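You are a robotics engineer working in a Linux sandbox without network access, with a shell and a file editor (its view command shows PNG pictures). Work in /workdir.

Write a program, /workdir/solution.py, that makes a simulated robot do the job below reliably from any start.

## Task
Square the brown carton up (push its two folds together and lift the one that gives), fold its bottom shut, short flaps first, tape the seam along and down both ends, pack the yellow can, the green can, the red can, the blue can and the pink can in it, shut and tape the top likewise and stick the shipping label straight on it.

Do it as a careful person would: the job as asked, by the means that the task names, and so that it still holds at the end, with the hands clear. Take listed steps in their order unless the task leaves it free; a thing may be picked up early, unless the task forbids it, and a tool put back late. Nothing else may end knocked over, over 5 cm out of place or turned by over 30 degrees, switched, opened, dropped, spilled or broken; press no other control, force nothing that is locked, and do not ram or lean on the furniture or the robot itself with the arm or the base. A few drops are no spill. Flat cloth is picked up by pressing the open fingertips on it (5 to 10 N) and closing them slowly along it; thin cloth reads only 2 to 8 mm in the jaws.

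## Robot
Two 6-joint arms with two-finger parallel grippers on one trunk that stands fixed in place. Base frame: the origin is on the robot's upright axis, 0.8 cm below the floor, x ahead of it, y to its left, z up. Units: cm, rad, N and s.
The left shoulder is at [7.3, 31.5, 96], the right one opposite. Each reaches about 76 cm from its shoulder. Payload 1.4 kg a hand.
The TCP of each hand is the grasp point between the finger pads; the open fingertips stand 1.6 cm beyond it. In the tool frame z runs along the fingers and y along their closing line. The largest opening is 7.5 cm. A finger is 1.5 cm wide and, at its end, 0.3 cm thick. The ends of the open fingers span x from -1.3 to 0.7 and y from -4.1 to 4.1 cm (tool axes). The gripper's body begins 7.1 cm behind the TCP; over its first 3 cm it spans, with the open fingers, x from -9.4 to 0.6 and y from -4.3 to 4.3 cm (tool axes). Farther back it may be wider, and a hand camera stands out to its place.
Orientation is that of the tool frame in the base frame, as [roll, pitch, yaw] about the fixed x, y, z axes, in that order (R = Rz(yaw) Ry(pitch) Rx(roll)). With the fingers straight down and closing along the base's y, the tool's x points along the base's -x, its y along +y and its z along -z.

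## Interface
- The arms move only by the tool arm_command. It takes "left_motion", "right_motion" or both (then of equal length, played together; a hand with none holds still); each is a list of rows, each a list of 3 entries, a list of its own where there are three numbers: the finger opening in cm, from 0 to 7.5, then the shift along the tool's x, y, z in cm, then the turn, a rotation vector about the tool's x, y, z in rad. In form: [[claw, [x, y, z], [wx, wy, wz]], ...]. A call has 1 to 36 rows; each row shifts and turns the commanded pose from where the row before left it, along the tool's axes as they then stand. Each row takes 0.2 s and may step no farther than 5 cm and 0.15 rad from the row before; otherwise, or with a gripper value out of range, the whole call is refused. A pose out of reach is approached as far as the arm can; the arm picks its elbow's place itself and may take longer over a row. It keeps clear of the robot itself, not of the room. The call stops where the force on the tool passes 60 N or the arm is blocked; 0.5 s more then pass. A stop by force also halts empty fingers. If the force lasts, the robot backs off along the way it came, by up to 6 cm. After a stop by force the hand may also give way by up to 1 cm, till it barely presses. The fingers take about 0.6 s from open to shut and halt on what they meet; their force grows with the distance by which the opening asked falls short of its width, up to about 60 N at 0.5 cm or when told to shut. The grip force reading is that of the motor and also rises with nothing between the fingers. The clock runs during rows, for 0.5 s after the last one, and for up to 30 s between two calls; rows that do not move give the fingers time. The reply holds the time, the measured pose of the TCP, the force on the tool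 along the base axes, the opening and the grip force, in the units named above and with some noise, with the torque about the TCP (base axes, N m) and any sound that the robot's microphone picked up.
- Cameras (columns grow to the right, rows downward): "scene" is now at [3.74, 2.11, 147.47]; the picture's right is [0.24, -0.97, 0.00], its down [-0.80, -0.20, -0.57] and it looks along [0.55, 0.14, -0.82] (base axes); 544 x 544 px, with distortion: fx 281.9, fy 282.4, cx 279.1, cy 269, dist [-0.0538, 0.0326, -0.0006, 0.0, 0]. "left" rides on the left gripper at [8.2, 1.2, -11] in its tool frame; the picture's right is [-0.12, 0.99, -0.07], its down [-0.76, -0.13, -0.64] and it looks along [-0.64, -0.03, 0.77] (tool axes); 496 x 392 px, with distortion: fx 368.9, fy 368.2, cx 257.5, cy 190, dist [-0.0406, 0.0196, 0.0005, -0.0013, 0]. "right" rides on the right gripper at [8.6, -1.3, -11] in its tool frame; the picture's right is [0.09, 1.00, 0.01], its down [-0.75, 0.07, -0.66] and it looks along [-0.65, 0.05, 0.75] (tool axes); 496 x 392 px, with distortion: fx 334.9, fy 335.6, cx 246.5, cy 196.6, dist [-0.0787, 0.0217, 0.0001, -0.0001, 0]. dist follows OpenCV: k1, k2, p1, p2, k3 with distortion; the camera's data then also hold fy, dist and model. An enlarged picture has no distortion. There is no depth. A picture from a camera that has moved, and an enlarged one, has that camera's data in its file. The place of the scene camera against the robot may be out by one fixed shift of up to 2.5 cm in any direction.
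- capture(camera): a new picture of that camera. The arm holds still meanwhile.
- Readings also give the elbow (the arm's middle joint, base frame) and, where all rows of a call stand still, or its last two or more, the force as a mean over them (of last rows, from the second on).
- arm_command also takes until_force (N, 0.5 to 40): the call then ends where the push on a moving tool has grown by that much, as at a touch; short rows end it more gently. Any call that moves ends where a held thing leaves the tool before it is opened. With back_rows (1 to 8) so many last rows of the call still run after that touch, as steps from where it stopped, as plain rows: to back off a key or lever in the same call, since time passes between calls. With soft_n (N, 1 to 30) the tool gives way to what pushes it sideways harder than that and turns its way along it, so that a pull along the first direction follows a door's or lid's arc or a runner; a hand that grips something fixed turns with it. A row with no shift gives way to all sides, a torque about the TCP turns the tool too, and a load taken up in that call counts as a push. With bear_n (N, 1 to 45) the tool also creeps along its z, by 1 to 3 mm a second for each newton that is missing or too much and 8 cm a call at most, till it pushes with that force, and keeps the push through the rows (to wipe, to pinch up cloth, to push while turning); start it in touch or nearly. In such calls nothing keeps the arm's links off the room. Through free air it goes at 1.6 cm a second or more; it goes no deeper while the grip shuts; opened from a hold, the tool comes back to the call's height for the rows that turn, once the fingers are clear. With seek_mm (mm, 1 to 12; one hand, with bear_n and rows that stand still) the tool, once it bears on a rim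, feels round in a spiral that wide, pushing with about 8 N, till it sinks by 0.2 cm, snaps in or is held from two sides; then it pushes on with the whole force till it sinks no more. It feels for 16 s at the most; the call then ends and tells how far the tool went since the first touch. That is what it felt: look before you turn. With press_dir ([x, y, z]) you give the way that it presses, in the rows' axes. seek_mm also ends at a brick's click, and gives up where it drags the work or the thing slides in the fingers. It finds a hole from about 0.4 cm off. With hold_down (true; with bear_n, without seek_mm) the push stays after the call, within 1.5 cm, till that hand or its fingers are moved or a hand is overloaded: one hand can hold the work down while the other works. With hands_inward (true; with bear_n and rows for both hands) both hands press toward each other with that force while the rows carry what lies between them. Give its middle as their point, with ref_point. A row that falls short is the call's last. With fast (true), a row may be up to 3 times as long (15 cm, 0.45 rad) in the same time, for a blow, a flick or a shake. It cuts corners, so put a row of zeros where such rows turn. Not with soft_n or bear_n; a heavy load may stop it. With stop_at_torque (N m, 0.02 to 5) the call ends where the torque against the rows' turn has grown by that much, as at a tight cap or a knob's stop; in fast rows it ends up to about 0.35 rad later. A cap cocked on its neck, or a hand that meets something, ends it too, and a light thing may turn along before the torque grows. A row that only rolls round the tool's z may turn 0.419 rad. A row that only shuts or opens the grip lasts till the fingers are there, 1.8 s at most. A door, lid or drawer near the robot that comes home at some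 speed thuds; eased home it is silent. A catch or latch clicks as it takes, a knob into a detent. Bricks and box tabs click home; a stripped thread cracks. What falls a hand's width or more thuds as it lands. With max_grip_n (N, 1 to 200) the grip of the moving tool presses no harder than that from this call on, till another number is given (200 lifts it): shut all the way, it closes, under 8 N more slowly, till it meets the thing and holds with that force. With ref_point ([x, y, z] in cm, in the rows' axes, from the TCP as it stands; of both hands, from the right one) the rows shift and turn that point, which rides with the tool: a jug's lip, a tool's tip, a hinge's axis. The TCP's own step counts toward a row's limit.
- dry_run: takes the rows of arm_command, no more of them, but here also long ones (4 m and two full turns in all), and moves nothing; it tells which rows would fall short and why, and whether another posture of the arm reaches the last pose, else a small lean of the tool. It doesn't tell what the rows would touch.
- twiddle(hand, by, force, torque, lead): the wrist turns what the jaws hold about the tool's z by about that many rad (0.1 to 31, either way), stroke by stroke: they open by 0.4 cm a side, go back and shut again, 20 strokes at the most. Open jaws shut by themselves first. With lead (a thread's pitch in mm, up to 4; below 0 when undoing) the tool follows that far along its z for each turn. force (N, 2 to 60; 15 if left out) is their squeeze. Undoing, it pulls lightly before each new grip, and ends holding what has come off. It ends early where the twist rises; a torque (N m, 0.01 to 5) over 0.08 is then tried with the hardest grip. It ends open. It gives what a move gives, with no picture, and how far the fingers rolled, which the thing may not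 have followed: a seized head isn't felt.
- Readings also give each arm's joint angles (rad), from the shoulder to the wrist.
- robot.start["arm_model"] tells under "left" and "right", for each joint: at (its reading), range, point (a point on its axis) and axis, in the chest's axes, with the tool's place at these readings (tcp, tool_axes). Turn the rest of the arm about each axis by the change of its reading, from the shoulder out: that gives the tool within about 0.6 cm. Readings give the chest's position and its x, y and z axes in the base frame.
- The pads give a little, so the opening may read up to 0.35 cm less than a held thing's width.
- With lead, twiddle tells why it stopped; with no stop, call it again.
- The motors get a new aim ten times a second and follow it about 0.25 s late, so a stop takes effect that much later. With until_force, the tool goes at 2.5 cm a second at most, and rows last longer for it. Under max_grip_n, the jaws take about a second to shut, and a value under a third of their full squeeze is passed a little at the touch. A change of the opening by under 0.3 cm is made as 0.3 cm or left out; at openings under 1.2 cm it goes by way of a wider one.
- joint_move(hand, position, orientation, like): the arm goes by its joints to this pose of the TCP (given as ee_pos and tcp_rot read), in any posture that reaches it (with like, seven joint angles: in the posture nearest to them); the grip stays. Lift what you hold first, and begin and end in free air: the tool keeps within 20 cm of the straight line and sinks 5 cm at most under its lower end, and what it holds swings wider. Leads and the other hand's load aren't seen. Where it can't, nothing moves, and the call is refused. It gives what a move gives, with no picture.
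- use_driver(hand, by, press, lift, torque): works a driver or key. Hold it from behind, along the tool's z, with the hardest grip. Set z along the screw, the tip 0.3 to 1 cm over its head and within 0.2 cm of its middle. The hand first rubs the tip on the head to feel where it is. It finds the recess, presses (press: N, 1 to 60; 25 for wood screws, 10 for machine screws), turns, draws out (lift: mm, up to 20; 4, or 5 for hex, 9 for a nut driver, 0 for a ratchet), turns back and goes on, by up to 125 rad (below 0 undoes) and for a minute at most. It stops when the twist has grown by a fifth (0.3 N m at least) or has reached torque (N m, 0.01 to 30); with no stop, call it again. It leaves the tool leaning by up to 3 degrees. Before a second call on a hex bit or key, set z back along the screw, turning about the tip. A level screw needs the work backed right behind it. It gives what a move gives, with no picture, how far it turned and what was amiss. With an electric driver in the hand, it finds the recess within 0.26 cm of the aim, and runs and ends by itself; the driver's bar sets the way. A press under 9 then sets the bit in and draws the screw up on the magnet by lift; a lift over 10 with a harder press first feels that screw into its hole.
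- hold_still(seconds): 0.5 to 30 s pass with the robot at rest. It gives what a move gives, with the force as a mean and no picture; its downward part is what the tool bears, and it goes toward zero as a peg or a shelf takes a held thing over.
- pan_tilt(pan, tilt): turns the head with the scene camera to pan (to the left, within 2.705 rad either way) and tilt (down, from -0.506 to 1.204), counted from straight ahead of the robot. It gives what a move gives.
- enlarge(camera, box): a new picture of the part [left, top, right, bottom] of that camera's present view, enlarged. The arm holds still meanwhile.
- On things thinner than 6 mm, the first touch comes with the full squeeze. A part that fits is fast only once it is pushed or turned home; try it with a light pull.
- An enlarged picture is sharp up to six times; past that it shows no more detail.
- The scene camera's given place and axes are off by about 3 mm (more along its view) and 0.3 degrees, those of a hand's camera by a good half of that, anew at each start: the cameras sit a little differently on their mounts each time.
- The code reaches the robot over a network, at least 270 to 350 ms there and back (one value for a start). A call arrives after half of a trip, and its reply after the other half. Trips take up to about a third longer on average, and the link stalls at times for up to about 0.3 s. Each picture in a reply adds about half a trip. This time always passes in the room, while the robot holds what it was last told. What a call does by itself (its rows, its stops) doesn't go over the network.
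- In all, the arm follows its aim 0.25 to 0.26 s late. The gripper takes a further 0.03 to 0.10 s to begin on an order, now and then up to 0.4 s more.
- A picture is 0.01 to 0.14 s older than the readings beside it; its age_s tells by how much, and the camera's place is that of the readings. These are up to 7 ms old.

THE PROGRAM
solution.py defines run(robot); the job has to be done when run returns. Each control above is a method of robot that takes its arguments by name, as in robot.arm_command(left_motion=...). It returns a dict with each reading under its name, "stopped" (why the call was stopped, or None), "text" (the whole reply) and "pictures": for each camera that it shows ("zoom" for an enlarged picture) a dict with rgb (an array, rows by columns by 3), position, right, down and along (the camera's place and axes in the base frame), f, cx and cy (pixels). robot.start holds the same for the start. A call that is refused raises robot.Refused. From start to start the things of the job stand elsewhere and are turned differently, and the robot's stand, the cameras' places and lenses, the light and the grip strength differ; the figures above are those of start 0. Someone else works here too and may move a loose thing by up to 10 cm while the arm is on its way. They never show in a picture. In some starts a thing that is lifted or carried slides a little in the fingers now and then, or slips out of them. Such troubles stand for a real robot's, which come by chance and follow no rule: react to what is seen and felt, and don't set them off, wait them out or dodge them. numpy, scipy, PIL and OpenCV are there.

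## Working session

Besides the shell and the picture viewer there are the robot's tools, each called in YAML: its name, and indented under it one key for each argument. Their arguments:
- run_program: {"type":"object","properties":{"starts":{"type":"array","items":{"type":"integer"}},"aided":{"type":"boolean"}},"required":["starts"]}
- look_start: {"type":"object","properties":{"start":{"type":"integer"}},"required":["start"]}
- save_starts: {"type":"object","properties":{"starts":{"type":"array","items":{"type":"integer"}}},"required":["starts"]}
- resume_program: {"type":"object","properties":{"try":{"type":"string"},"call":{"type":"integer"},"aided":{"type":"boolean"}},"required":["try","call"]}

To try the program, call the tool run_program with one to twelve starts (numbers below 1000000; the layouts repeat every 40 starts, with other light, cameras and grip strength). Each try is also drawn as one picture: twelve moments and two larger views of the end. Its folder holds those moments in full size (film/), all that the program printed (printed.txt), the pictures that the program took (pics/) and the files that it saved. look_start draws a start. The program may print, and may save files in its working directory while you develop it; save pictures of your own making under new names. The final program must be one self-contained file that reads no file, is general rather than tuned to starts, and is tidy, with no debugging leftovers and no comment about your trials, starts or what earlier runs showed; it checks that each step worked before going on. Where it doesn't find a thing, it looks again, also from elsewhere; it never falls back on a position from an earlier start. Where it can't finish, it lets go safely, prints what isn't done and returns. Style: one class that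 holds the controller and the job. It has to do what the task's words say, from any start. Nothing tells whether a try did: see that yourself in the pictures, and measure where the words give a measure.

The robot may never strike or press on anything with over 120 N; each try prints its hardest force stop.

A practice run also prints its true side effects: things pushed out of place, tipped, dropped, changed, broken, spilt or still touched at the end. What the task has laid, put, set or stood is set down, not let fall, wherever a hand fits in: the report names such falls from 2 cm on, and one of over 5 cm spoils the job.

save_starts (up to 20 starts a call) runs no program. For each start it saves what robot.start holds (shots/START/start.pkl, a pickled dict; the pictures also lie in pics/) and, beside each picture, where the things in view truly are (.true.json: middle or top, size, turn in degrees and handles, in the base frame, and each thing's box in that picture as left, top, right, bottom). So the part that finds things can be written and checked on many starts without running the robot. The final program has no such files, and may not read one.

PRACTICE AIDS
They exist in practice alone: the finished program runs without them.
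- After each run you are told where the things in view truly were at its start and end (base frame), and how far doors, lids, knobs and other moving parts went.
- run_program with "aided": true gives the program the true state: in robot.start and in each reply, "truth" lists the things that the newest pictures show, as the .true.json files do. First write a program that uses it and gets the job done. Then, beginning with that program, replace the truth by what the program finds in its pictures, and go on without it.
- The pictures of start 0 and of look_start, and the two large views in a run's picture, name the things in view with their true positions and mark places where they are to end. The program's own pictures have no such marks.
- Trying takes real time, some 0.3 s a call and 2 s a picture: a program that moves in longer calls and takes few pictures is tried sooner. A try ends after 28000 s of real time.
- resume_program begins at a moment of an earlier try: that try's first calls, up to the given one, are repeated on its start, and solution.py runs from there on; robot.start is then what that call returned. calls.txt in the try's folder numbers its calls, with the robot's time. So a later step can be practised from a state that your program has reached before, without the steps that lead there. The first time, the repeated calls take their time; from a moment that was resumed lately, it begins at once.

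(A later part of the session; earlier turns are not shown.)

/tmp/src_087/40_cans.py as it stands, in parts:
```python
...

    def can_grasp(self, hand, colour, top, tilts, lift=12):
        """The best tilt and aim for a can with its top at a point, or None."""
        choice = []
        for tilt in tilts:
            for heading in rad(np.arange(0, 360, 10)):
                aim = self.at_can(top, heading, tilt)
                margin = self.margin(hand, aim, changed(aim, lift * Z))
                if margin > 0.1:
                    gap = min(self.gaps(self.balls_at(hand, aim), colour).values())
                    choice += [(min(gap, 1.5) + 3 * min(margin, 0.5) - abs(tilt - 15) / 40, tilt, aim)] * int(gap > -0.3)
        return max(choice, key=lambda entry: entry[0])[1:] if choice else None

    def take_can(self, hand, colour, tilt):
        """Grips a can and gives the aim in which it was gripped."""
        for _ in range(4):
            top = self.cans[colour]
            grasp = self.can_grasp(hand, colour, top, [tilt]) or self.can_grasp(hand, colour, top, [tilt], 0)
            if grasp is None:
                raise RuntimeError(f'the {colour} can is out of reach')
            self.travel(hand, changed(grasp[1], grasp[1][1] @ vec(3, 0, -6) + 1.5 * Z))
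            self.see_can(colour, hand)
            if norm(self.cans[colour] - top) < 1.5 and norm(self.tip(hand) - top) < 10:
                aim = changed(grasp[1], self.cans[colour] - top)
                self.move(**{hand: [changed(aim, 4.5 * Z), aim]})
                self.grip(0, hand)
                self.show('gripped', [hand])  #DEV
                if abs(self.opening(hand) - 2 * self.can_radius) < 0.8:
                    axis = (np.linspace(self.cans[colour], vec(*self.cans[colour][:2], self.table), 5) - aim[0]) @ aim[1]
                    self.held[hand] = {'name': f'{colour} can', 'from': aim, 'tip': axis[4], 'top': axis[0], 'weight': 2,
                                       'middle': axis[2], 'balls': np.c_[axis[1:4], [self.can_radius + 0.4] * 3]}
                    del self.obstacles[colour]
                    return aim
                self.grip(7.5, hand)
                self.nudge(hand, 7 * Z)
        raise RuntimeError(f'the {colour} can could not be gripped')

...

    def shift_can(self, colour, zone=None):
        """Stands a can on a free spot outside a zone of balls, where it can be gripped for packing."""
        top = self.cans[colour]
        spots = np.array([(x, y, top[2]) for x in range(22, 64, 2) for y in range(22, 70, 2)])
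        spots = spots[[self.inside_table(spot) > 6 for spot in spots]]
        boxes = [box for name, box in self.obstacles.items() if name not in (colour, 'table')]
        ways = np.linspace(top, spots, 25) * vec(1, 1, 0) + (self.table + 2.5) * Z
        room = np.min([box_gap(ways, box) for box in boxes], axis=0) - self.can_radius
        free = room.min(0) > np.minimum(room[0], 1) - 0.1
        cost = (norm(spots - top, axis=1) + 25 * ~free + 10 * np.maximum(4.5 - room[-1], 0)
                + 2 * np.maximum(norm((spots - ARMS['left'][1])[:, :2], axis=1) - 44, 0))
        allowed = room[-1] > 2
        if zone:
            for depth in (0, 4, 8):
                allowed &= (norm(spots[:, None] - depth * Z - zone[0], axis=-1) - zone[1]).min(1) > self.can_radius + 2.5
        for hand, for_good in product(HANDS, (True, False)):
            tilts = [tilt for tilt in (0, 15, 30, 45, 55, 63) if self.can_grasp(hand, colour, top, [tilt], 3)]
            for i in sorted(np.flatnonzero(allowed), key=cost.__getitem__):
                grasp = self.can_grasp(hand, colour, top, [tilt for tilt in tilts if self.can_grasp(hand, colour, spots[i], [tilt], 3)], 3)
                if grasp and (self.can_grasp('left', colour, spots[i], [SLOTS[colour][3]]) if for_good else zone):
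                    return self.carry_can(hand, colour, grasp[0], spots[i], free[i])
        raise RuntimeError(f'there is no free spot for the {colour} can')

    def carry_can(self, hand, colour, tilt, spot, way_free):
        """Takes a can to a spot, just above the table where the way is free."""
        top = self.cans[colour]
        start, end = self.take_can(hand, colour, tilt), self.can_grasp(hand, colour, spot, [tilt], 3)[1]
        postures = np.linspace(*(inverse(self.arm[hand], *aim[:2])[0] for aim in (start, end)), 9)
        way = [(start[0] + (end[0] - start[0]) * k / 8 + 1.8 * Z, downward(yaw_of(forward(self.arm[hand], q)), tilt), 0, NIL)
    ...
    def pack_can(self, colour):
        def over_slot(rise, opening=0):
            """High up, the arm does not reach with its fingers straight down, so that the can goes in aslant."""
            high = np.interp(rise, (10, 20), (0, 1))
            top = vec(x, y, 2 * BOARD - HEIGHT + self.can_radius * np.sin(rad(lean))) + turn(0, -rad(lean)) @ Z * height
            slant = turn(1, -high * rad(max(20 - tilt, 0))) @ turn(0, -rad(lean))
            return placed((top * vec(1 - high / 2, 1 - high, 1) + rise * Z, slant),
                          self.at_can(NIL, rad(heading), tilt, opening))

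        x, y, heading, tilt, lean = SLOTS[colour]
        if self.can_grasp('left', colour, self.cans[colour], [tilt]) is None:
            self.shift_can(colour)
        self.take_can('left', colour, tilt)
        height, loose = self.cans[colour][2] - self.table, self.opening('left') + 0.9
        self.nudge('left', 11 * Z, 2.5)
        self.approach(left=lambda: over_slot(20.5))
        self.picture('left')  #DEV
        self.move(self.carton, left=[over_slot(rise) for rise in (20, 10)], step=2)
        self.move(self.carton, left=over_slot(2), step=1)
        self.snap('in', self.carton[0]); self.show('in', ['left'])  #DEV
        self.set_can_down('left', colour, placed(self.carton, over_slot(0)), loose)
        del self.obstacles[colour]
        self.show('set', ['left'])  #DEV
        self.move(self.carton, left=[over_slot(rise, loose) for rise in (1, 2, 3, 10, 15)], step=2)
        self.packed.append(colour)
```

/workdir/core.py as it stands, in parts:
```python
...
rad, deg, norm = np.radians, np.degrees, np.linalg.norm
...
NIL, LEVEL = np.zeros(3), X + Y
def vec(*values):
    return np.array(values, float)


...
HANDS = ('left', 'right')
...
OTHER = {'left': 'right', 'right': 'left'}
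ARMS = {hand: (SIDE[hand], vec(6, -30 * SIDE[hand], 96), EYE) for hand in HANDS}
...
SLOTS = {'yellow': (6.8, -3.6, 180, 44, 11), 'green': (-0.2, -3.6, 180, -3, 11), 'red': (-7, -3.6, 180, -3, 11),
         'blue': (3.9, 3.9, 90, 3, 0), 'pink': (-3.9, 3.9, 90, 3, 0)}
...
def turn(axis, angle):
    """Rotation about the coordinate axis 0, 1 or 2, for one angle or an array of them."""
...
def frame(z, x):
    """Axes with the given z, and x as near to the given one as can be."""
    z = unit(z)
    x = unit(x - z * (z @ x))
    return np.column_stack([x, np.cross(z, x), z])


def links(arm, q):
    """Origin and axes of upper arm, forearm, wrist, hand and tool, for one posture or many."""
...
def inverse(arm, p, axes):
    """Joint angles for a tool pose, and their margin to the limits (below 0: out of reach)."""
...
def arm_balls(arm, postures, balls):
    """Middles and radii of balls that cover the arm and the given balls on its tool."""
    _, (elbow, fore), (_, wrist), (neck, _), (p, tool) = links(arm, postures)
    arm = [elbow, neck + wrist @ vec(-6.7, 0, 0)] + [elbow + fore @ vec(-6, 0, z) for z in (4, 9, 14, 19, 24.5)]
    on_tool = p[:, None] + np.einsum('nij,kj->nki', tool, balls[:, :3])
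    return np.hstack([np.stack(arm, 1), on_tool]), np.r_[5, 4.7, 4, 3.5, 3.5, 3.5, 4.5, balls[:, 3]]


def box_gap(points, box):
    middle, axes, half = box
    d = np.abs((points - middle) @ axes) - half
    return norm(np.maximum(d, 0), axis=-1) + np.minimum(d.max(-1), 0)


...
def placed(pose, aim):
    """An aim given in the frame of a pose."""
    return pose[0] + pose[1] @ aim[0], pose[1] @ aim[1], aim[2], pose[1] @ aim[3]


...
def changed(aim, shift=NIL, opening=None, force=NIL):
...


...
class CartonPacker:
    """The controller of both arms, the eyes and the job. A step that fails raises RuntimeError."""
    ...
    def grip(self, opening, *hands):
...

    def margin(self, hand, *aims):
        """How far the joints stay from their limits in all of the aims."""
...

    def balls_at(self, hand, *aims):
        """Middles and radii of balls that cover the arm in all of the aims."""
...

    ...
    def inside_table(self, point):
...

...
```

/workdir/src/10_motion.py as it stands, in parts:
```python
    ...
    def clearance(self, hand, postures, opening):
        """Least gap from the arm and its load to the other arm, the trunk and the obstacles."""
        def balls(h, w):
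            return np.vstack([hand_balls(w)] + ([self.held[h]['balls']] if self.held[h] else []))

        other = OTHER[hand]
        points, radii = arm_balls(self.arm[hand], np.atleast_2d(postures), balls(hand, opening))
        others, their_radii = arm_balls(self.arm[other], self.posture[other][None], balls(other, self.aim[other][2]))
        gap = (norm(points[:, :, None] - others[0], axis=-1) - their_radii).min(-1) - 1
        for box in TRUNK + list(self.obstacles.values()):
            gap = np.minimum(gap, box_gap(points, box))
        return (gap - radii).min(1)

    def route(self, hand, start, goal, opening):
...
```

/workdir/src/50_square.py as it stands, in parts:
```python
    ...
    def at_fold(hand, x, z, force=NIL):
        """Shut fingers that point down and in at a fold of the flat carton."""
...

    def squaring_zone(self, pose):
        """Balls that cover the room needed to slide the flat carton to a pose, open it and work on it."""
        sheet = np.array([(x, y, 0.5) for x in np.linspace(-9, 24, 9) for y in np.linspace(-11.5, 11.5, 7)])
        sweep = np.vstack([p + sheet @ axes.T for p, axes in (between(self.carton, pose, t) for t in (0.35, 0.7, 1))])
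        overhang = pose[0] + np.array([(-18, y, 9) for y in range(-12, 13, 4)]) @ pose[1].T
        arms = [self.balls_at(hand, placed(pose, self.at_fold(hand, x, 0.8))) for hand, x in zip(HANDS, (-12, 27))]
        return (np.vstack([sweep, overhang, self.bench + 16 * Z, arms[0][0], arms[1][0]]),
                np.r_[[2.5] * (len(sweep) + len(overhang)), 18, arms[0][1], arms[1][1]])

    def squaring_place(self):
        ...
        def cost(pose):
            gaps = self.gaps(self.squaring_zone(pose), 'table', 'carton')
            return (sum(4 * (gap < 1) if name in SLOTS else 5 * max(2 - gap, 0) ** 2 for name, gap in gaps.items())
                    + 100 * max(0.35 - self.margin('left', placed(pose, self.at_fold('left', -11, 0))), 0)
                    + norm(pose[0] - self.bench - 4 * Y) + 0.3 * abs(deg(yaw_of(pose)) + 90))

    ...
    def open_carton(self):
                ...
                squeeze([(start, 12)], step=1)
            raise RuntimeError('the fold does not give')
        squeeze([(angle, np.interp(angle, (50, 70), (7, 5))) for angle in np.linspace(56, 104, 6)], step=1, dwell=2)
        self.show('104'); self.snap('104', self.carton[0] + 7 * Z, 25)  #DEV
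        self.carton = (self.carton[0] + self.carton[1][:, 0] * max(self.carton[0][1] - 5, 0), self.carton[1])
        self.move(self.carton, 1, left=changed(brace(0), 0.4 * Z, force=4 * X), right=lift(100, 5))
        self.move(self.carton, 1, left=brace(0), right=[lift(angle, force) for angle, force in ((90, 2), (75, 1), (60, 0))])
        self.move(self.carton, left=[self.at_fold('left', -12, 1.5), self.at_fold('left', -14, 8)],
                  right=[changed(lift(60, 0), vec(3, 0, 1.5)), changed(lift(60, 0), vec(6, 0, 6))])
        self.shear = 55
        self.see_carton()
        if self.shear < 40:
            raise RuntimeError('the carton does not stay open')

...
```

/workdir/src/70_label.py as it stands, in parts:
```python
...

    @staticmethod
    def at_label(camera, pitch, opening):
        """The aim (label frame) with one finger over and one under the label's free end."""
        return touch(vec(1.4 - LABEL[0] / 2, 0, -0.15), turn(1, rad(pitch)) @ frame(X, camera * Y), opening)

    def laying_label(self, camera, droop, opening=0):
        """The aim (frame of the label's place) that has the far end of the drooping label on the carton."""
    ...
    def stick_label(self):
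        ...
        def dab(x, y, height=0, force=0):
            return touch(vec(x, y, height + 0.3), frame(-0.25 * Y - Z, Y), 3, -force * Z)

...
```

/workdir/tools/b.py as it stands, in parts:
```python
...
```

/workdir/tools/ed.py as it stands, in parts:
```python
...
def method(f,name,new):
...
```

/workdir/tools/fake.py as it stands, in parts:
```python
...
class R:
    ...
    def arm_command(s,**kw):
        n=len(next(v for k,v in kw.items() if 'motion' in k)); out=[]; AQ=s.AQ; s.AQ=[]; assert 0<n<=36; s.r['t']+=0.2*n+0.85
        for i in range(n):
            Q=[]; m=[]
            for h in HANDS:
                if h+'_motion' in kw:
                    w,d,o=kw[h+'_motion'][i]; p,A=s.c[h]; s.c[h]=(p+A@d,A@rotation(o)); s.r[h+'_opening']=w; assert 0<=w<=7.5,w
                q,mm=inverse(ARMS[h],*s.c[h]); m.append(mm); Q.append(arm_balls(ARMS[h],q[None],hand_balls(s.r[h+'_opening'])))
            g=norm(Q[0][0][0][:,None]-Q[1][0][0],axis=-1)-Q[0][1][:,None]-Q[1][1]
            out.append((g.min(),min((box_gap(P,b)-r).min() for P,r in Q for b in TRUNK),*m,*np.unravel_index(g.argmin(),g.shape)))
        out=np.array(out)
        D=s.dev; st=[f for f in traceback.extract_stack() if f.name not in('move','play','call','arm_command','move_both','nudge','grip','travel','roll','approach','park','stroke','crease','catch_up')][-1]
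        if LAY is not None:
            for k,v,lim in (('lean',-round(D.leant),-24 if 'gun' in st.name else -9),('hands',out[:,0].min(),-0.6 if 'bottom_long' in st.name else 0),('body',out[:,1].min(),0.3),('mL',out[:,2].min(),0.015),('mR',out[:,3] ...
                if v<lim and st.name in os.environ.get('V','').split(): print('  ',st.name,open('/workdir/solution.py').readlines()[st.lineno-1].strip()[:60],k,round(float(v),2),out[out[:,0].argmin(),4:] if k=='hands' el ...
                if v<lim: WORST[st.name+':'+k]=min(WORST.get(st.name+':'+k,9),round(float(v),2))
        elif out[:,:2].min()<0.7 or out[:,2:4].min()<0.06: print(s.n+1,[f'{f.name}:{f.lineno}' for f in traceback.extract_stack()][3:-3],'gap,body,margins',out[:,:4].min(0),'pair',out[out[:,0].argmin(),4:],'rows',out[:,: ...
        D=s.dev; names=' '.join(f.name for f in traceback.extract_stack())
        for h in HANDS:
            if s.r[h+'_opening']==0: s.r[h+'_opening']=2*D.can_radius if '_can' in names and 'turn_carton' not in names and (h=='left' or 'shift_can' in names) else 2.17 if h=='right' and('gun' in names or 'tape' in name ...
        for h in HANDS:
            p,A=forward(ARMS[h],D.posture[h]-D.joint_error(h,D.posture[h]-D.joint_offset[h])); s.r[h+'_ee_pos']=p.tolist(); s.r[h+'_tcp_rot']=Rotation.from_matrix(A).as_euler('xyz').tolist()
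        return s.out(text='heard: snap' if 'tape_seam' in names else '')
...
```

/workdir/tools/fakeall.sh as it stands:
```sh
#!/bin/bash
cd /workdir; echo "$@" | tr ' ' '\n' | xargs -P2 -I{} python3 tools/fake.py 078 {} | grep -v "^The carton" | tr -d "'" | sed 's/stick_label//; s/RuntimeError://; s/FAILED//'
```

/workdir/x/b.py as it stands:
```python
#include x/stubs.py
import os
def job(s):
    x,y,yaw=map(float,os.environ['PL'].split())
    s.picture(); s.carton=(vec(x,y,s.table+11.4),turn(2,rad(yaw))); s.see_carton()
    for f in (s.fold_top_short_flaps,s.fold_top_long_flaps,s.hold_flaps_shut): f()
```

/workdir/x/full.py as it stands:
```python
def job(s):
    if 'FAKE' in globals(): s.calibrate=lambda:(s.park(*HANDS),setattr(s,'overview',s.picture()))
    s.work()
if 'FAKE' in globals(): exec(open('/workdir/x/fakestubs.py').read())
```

View /tmp/m.jpg

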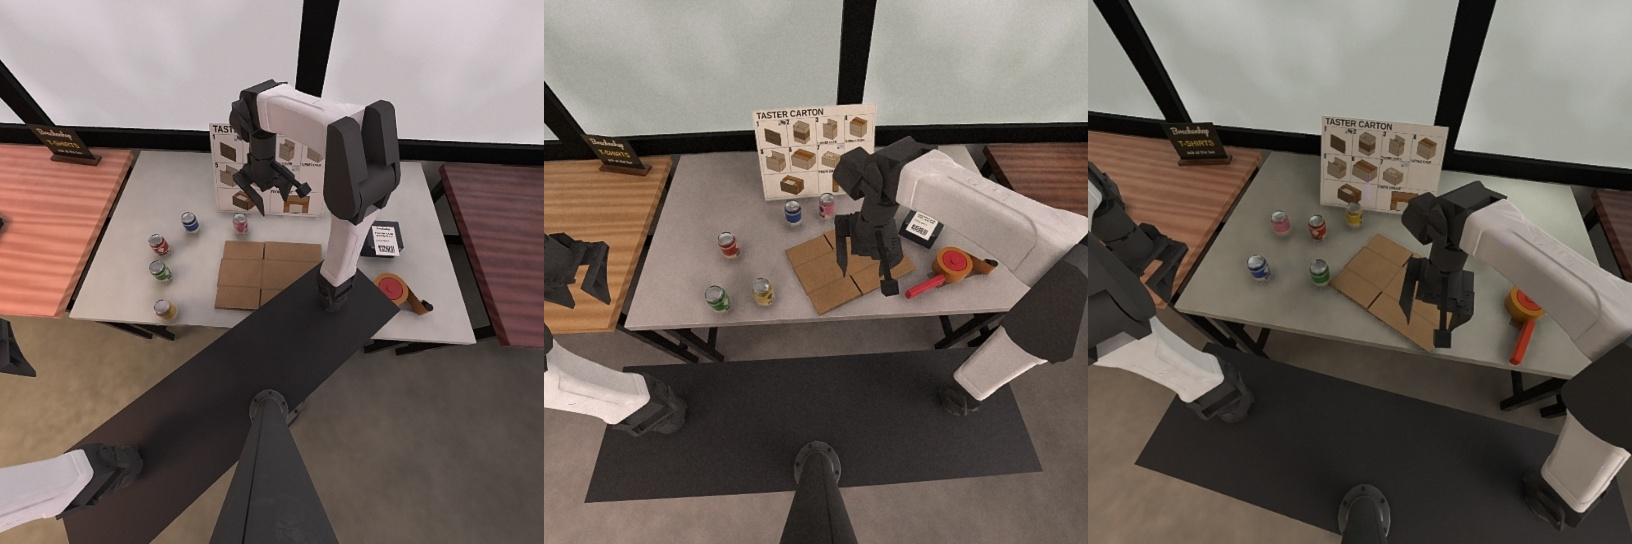

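```bash
cd /workdir; python3 - <<'E'
import sys; sys.path.insert(0,'tools'); from ed import *
f='src/40_cans.py'
method(f,'shift_can','''    def shift_can(self, colour, zone=None):
        """Stands a can on a free spot outside a zone of balls, if possible where it can be gripped for packing.

        A can that only the right hand reaches is just brought within reach of the left one.
        """
        def tilts_at(hand, place, tilts=(0, 15, 30, 45, 55, 63)):
            return [tilt for tilt in tilts if self.can_grasp(hand, colour, place, [tilt], 3)]

        top = self.cans[colour]
        spots = np.array([(x, y, top[2]) for x in range(22, 68, 2) for y in range(-16, 70, 2)
                          if (y > 20 or x > 60) and self.inside_table((x, y)) > 6])
        boxes = [box for name, box in self.obstacles.items() if name not in (colour, 'table')]
        ways = np.linspace(top, spots, 25) * LEVEL + (self.table + 2.5) * Z
        room = np.min([box_gap(ways, box) for box in boxes], axis=0) - self.can_radius
        free, allowed = room.min(0) > np.minimum(room[0], 1) - 0.1, room[-1] > 2
        for depth in (0, 4, 8) if zone else ():
            allowed &= (norm(spots[:, None] - depth * Z - zone[0], axis=-1) - zone[1]).min(1) > self.can_radius + 2.5
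        cost = norm(spots - top, axis=1) + 25 * ~free + 10 * np.maximum(4.5 - room[-1], 0)
        distance = norm((spots - ARMS['left'][1]) * LEVEL, axis=1)
        for hand, reach, next_tilts in (('left', 44, SLOTS[colour][3:4]), ('left', 60, (15, 45, 55)), ('right', 62, (45, 55))):
            tilts = tilts_at(hand, top)
            for i in np.argsort(cost + 2 * np.maximum(distance - reach, 0)) if tilts else ():
                if allowed[i] and norm(spots[i] - top) > 3 and tilts_at('left', spots[i], next_tilts):
                    grasp = self.can_grasp(hand, colour, top, tilts_at(hand, spots[i], tilts), 3)
                    if grasp:
                        return self.carry_can(hand, colour, grasp[0], spots[i], free[i])
        raise RuntimeError(f'there is no free spot for the {colour} can')
''')
sub(f,'''        if self.can_grasp('left', colour, self.cans[colour], [tilt]) is None:
            self.shift_can(colour)
''','''        for _ in range(2):
            if self.can_grasp('left', colour, self.cans[colour], [tilt]) is None:
                self.shift_can(colour)
''','self.balls_at(hand, aim), colour)','self.balls_at(hand, aim, self.before_can(aim)), colour)',
'changed(grasp[1], grasp[1][1] @ vec(3, 0, -6) + 1.5 * Z)','self.before_can(grasp[1])',
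'''    def can_grasp(''','''    @staticmethod
    def before_can(aim):
        """The aim from which the hand's camera sees the can that it is about to grip."""
        return changed(aim, aim[1] @ vec(3, 0, -6) + 1.5 * Z)

    def can_grasp(''')
sub('70_label.py','frame(-0.25 * Y - Z, Y)','frame(vec(0.08, -0.35, -1), Y)')
sub('tools/fake.py',"('lean',-round(D.leant),","('lean',-round(D.leant),")
E
python3 tools/b.py x/full.py; cat > /tmp/a.py <<'E'
import sys; sys.path.insert(0,"/workdir/tools"); from o import *
f=CartonPacker.at_fold
for yaw in (-105,-90,-83,-75):
  for x,y in ((40,5),(41.3,5),(44,5),(40,0),(46,5)):
    P=(vec(x,y,74.5),turn(2,rad(yaw)))
    print(yaw,x,y,*['%5.2f'%inverse(ARMS[h],*placed(P,f(h,a,z))[:2])[1] for h,a,z in (('left',-10.5,0),('left',-14,8),('right',27.5,8),('right',23.3,7.5),('right',17.8,13),('right',10.3,15),('right',6.7,14.5),('right',20.8,14.5),('right',23.8,19))])
print(inverse(ARMS['right'],*placed((vec(41.3,5,74.5),turn(2,rad(-75))),f('right',23.8,19))[:2]),inverse(ARMS['left'],*placed((vec(41.3,5,74.5),turn(2,rad(-75))),f('left',-14,8))[:2]))
E
python3 /tmp/a.py; tools/fakeall.sh 27 19 14 2 28 26 11 15 | cut -c1-300
```

```text
-105 40 5  0.63  0.31  0.75  0.73  0.83  0.91  0.96  0.80  0.76
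-105 41.3 5  0.58  0.26  0.75  0.78  0.82  0.91  0.95  0.80  0.76
-105 44 5  0.38  0.12  0.76  0.78  0.82  0.90  0.93  0.79  0.75
-105 40 0  0.74  0.43  0.75  0.75  0.78  0.85  0.89  0.76  0.58
-105 46 5  0.18 -0.09  0.76  0.78  0.82  0.89  0.93  0.79  0.73
-90 40 5  0.75  0.75  0.64  0.75  0.76  0.79  0.82  0.64  0.39
-90 41.3 5  0.75  0.73  0.62  0.75  0.74  0.79  0.82  0.61  0.36
-90 44 5  0.75  0.66  0.55  0.69  0.67  0.77  0.81  0.54  0.30
-90 40 0  0.76  0.75  0.48  0.63  0.63  0.77  0.78  0.49  0.23
-90 46 5  0.75  0.60  0.49  0.63  0.61  0.70  0.70  0.49  0.24
-83 40 5  0.76  0.75  0.41  0.56  0.55  0.68  0.77  0.42  0.17
-83 41.3 5  0.76  0.75  0.37  0.52  0.51  0.64  0.73  0.38  0.13
-83 44 5  0.76  0.75  0.26  0.42  0.42  0.54  0.57  0.28  0.01
-83 40 0  0.79  0.77  0.26  0.42  0.42  0.57  0.68  0.28  0.03
-83 46 5  0.76  0.75  0.16  0.33  0.33  0.38  0.38  0.18 -0.13
-75 40 5  0.79  0.77  0.07  0.25  0.27  0.42  0.52  0.12 -0.19
-75 41.3 5  0.79  0.77 -0.03  0.18  0.20  0.36  0.46  0.04 -0.38
-75 44 5  0.79  0.77 -0.22 -0.15  0.01  0.16  0.21 -0.24 -0.36
-75 40 0  0.81  0.81 -0.10  0.12  0.16  0.33  0.45 -0.00 -0.37
-75 46 5  0.79  0.77 -0.37 -0.21 -0.15 -0.06  0.02 -0.25 -0.47
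(array([ 0.01,  1.23,  0.24,  1.92,  0.82, -0.34]), np.float64(-0.3805545361764133)) (array([-0.06,  0.43,  2.14,  0.38,  0.8 ,  0.28]), np.float64(0.7695676289453484))
Trying again: there is no free spot for the red can.
Trying again: the left arm does not reach.
Trying again: the left arm does not reach.
Trying again: the left arm does not reach.
Stopped: the left arm does not reach. Not done: packing the cans, folding the top shut, taping the top, putting the tape gun back, sticking the label on.
19 {pack_can:lean: -23.0, let_go:lean: -23.0} [[233] TROUBLE there is no free spot for the red can, [262] TROUBLE the left arm does not reach] pack_can blue t 569.5
27 {} []   t 820.6
14 {} []   t 802.35
2 {slide_flat_carton:lean: -21.0, slide_flat_carton:body: -0.29, slide_flat_carton:gun handle: -1.02, open_carton:gun handle: -1.92, squeeze:gun handle: -0.76} []   t 830.9
28 {:lean: -23.0, stick_label:mR: -1.06} [] stick_label  t 791.5
26 {} []   t 831.5
11 {:lean: -23.0, stick_label:mR: -1.06} [] stick_label  t 796.5
15 {} []   t 834.65
```

```bash
cd /workdir; python3 - <<'E'
import sys; sys.path.insert(0,'tools'); from ed import *
f='src/50_square.py'
sub(f,'''        return (np.vstack([sweep, overhang, self.bench + 16 * Z, arms[0][0], arms[1][0]]),
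                np.r_[[2.5] * (len(sweep) + len(overhang)), 18, arms[0][1], arms[1][1]])
''','''        later = self.bench + vec((0, 0, 16), (-8, 14, 5), (-2, 12, 5), (5, 10, 5))
        return (np.vstack([sweep, overhang, later, arms[0][0], arms[1][0]]),
                np.r_[[2.5] * (len(sweep) + len(overhang)), 18, 8, 8, 8, arms[0][1], arms[1][1]])
''','''            return (sum(4 * (gap < 1)''','''            margin = min(self.margin(hand, placed(pose, self.at_fold(hand, x, 3))) for hand, x in zip(HANDS, (-11, 27)))
            return (sum(4 * (gap < 1)''','''100 * max(0.35 - self.margin('left', placed(pose, self.at_fold('left', -11, 0))), 0)
                    + norm''','''100 * max(0.33 - margin, 0) + norm''','vec(6, 0, 6))','vec(4.5, 0, 4.5))')
E
python3 tools/b.py x/full.py; V="stick_label" tools/fakeall.sh 11 19 | cut -c1-300; grep -E "plan|UNREA" /tmp/fk11/log.txt | cut -c1-200
```

```text
19 {} []   t 793.3
    self.park(right) lean -23.0 [] 36 
    self.park(right) mR -1.06 [] 36 
    self.park(right) lean -21.0 [] 36 
    self.park(right) mR -1.0 [] 36 
11 {:lean: -23.0, stick_label:mR: -1.06} [] stick_label  t 796.5
[393] plan [41.5   0.   83.97] -16.0 -1 30
[406] UNREACHABLE right [ 14.15 -46.09 138.84] [-0.04 -0.49  0.95  1.55  2.45 -1.97] -0.01
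[407] UNREACHABLE right [ 16.79 -43.38 137.43] [-1.53 -0.35  0.65  1.87  0.81 -2.78] -0.73
```

```bash
cd /workdir; sed -n 77,110p src/00_head.py
```

```text
def links(arm, q):
    """Origin and axes of upper arm, forearm, wrist, hand and tool, for one posture or many."""
    s, shoulder, mount = arm
    base = mount @ turn(2, s * q[..., 0])
    upper = base @ turn(1, q[..., 1])
    fore = upper @ turn(1, q[..., 2])
    wrist = fore @ turn(1, q[..., 3])
    tool = wrist @ turn(0, s * (q[..., 4] - np.pi / 2)) @ turn(2, s * q[..., 5])
    steps = [base @ vec(2, 0, 0), upper @ vec(0, 0, 26.4), fore @ vec(-6, 0, 24.5), wrist @ vec(0, 0, 7.4),
             tool @ WRIST_TO_TCP]
    return list(zip(shoulder + np.cumsum(steps, axis=0), (upper, fore, wrist, tool, tool)))


def forward(arm, q):
    return links(arm, q)[-1]


def inverse(arm, p, axes):
    """Joint angles for a tool pose, and their margin to the limits (below 0: out of reach)."""
    s, shoulder, mount = arm
    w = (p - axes @ WRIST_TO_TCP - shoulder) @ mount
    swing = np.arctan2(w[1], w[0])
    m = turn(2, -swing) @ mount.T @ axes
    pitch = (np.arctan2(m[0, 2], m[2, 2]) + 0.5) % (2 * np.pi) - 0.5
    out, up = np.hypot(w[0], w[1]) - 2 - 7.4 * np.sin(pitch), w[2] - 7.4 * np.cos(pitch)
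    upper, fore, span = 26.4, 25.224, np.hypot(out, up)
    bend = np.arccos(np.clip((span ** 2 - upper ** 2 - fore ** 2) / (2 * upper * fore), -1, 1))
    lift = np.arctan2(out, up) - np.arctan2(fore * np.sin(bend), upper + fore * np.cos(bend))
    elbow = bend + 0.2402
    q = vec(s * swing, lift, elbow, pitch - lift - elbow, np.pi / 2 - s * np.arcsin(np.clip(m[1, 2], -1, 1)),
            s * np.arctan2(m[1, 0], m[1, 1]))
    return q, min((q - JOINT_LOW).min(), (JOINT_HIGH - q).min(), (upper + fore - span) / 10)
```

```bash
cd /workdir; python3 - <<'E'
import sys; sys.path.insert(0,'tools'); from ed import *
sub('10_motion.py','''the trunk and the obstacles."""
        def balls(h, w):''','''the trunk and the obstacles.

        The wrist also has to stay ahead of the shoulder, or the arm would swing round.
        """
        def balls(h, w):''','''        other = OTHER[hand]
        points, radii = arm_balls(self.arm[hand], np.atleast_2d(postures), balls(hand, opening))
''','''        other, postures = OTHER[hand], np.atleast_2d(postures)
        (shoulder, upper), _, _, (neck, _), _ = links(self.arm[hand], postures)
        points, radii = arm_balls(self.arm[hand], postures, balls(hand, opening))
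''','''        return (gap - radii).min(1)
''','''        return np.minimum((gap - radii).min(1), np.cross(neck - shoulder, upper[:, :, 1])[:, 2] - 6)
''')
E
python3 tools/b.py x/full.py; tools/fakeall.sh 11 28 10 20| cut -c1-300; grep -E "held thing left|slipped" runs/0[6-9]*/log.txt | cut -c1-170 | awk -F: '{print $1 ":" $2 $3}' | tail -22
```

```text
28 {} []   t 791.5
11 {} []   t 796.5
10 {} []   t 807.75
20 {open_carton:feeder: -0.35} []   t 822.7
runs/077_start18/log.txt:[236] STOP stopped in row 5 (left hand) the held thing left the tool; the commanded pose is now the measured one
runs/077_start18/log.txt:[236] FAILED for c in SLOTS s.pack_can(c); s.save(c) | self.nudge('left', 11 * Z, 2.5) | self.move(step=step, **{hand
runs/085_start51/log.txt:[388] STOP stopped in row 8 (right hand) the held thing left the tool; the commanded pose is now the measured one
runs/085_start52/log.txt:[99] STOP stopped in row 4 (left hand) the held thing left the tool; the commanded pose is now the measured one
runs/085_start52/log.txt:[99] FAILED f(); s.save(k) | self.make_room() | self.shift_can(colour, zone) | return self.carry_can(hand, colour, grasp[0], spots[i], free[i]) |
runs/087_start90/log.txt:[118] STOP stopped in row 6 (left hand) the held thing left the tool; the commanded pose is now the measured one
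runs/087_start90/log.txt:[118] TROUBLE the green can slipped out of the hand
runs/089_start80/log.txt:[128] STOP stopped in row 19 (right hand) the held thing left the tool; the commanded pose is now the measured one
runs/089_start80/log.txt:[133] STOP stopped in row 6 (right hand) the held thing left the tool; the commanded pose is now the measured one
runs/089_start81/log.txt:[184] STOP stopped in row 22 (right hand) the held thing left the tool; the commanded pose is now the measured one
runs/089_start84/log.txt:[160] STOP stopped in row 22 (right hand) the held thing left the tool; the commanded pose is now the measured one
```

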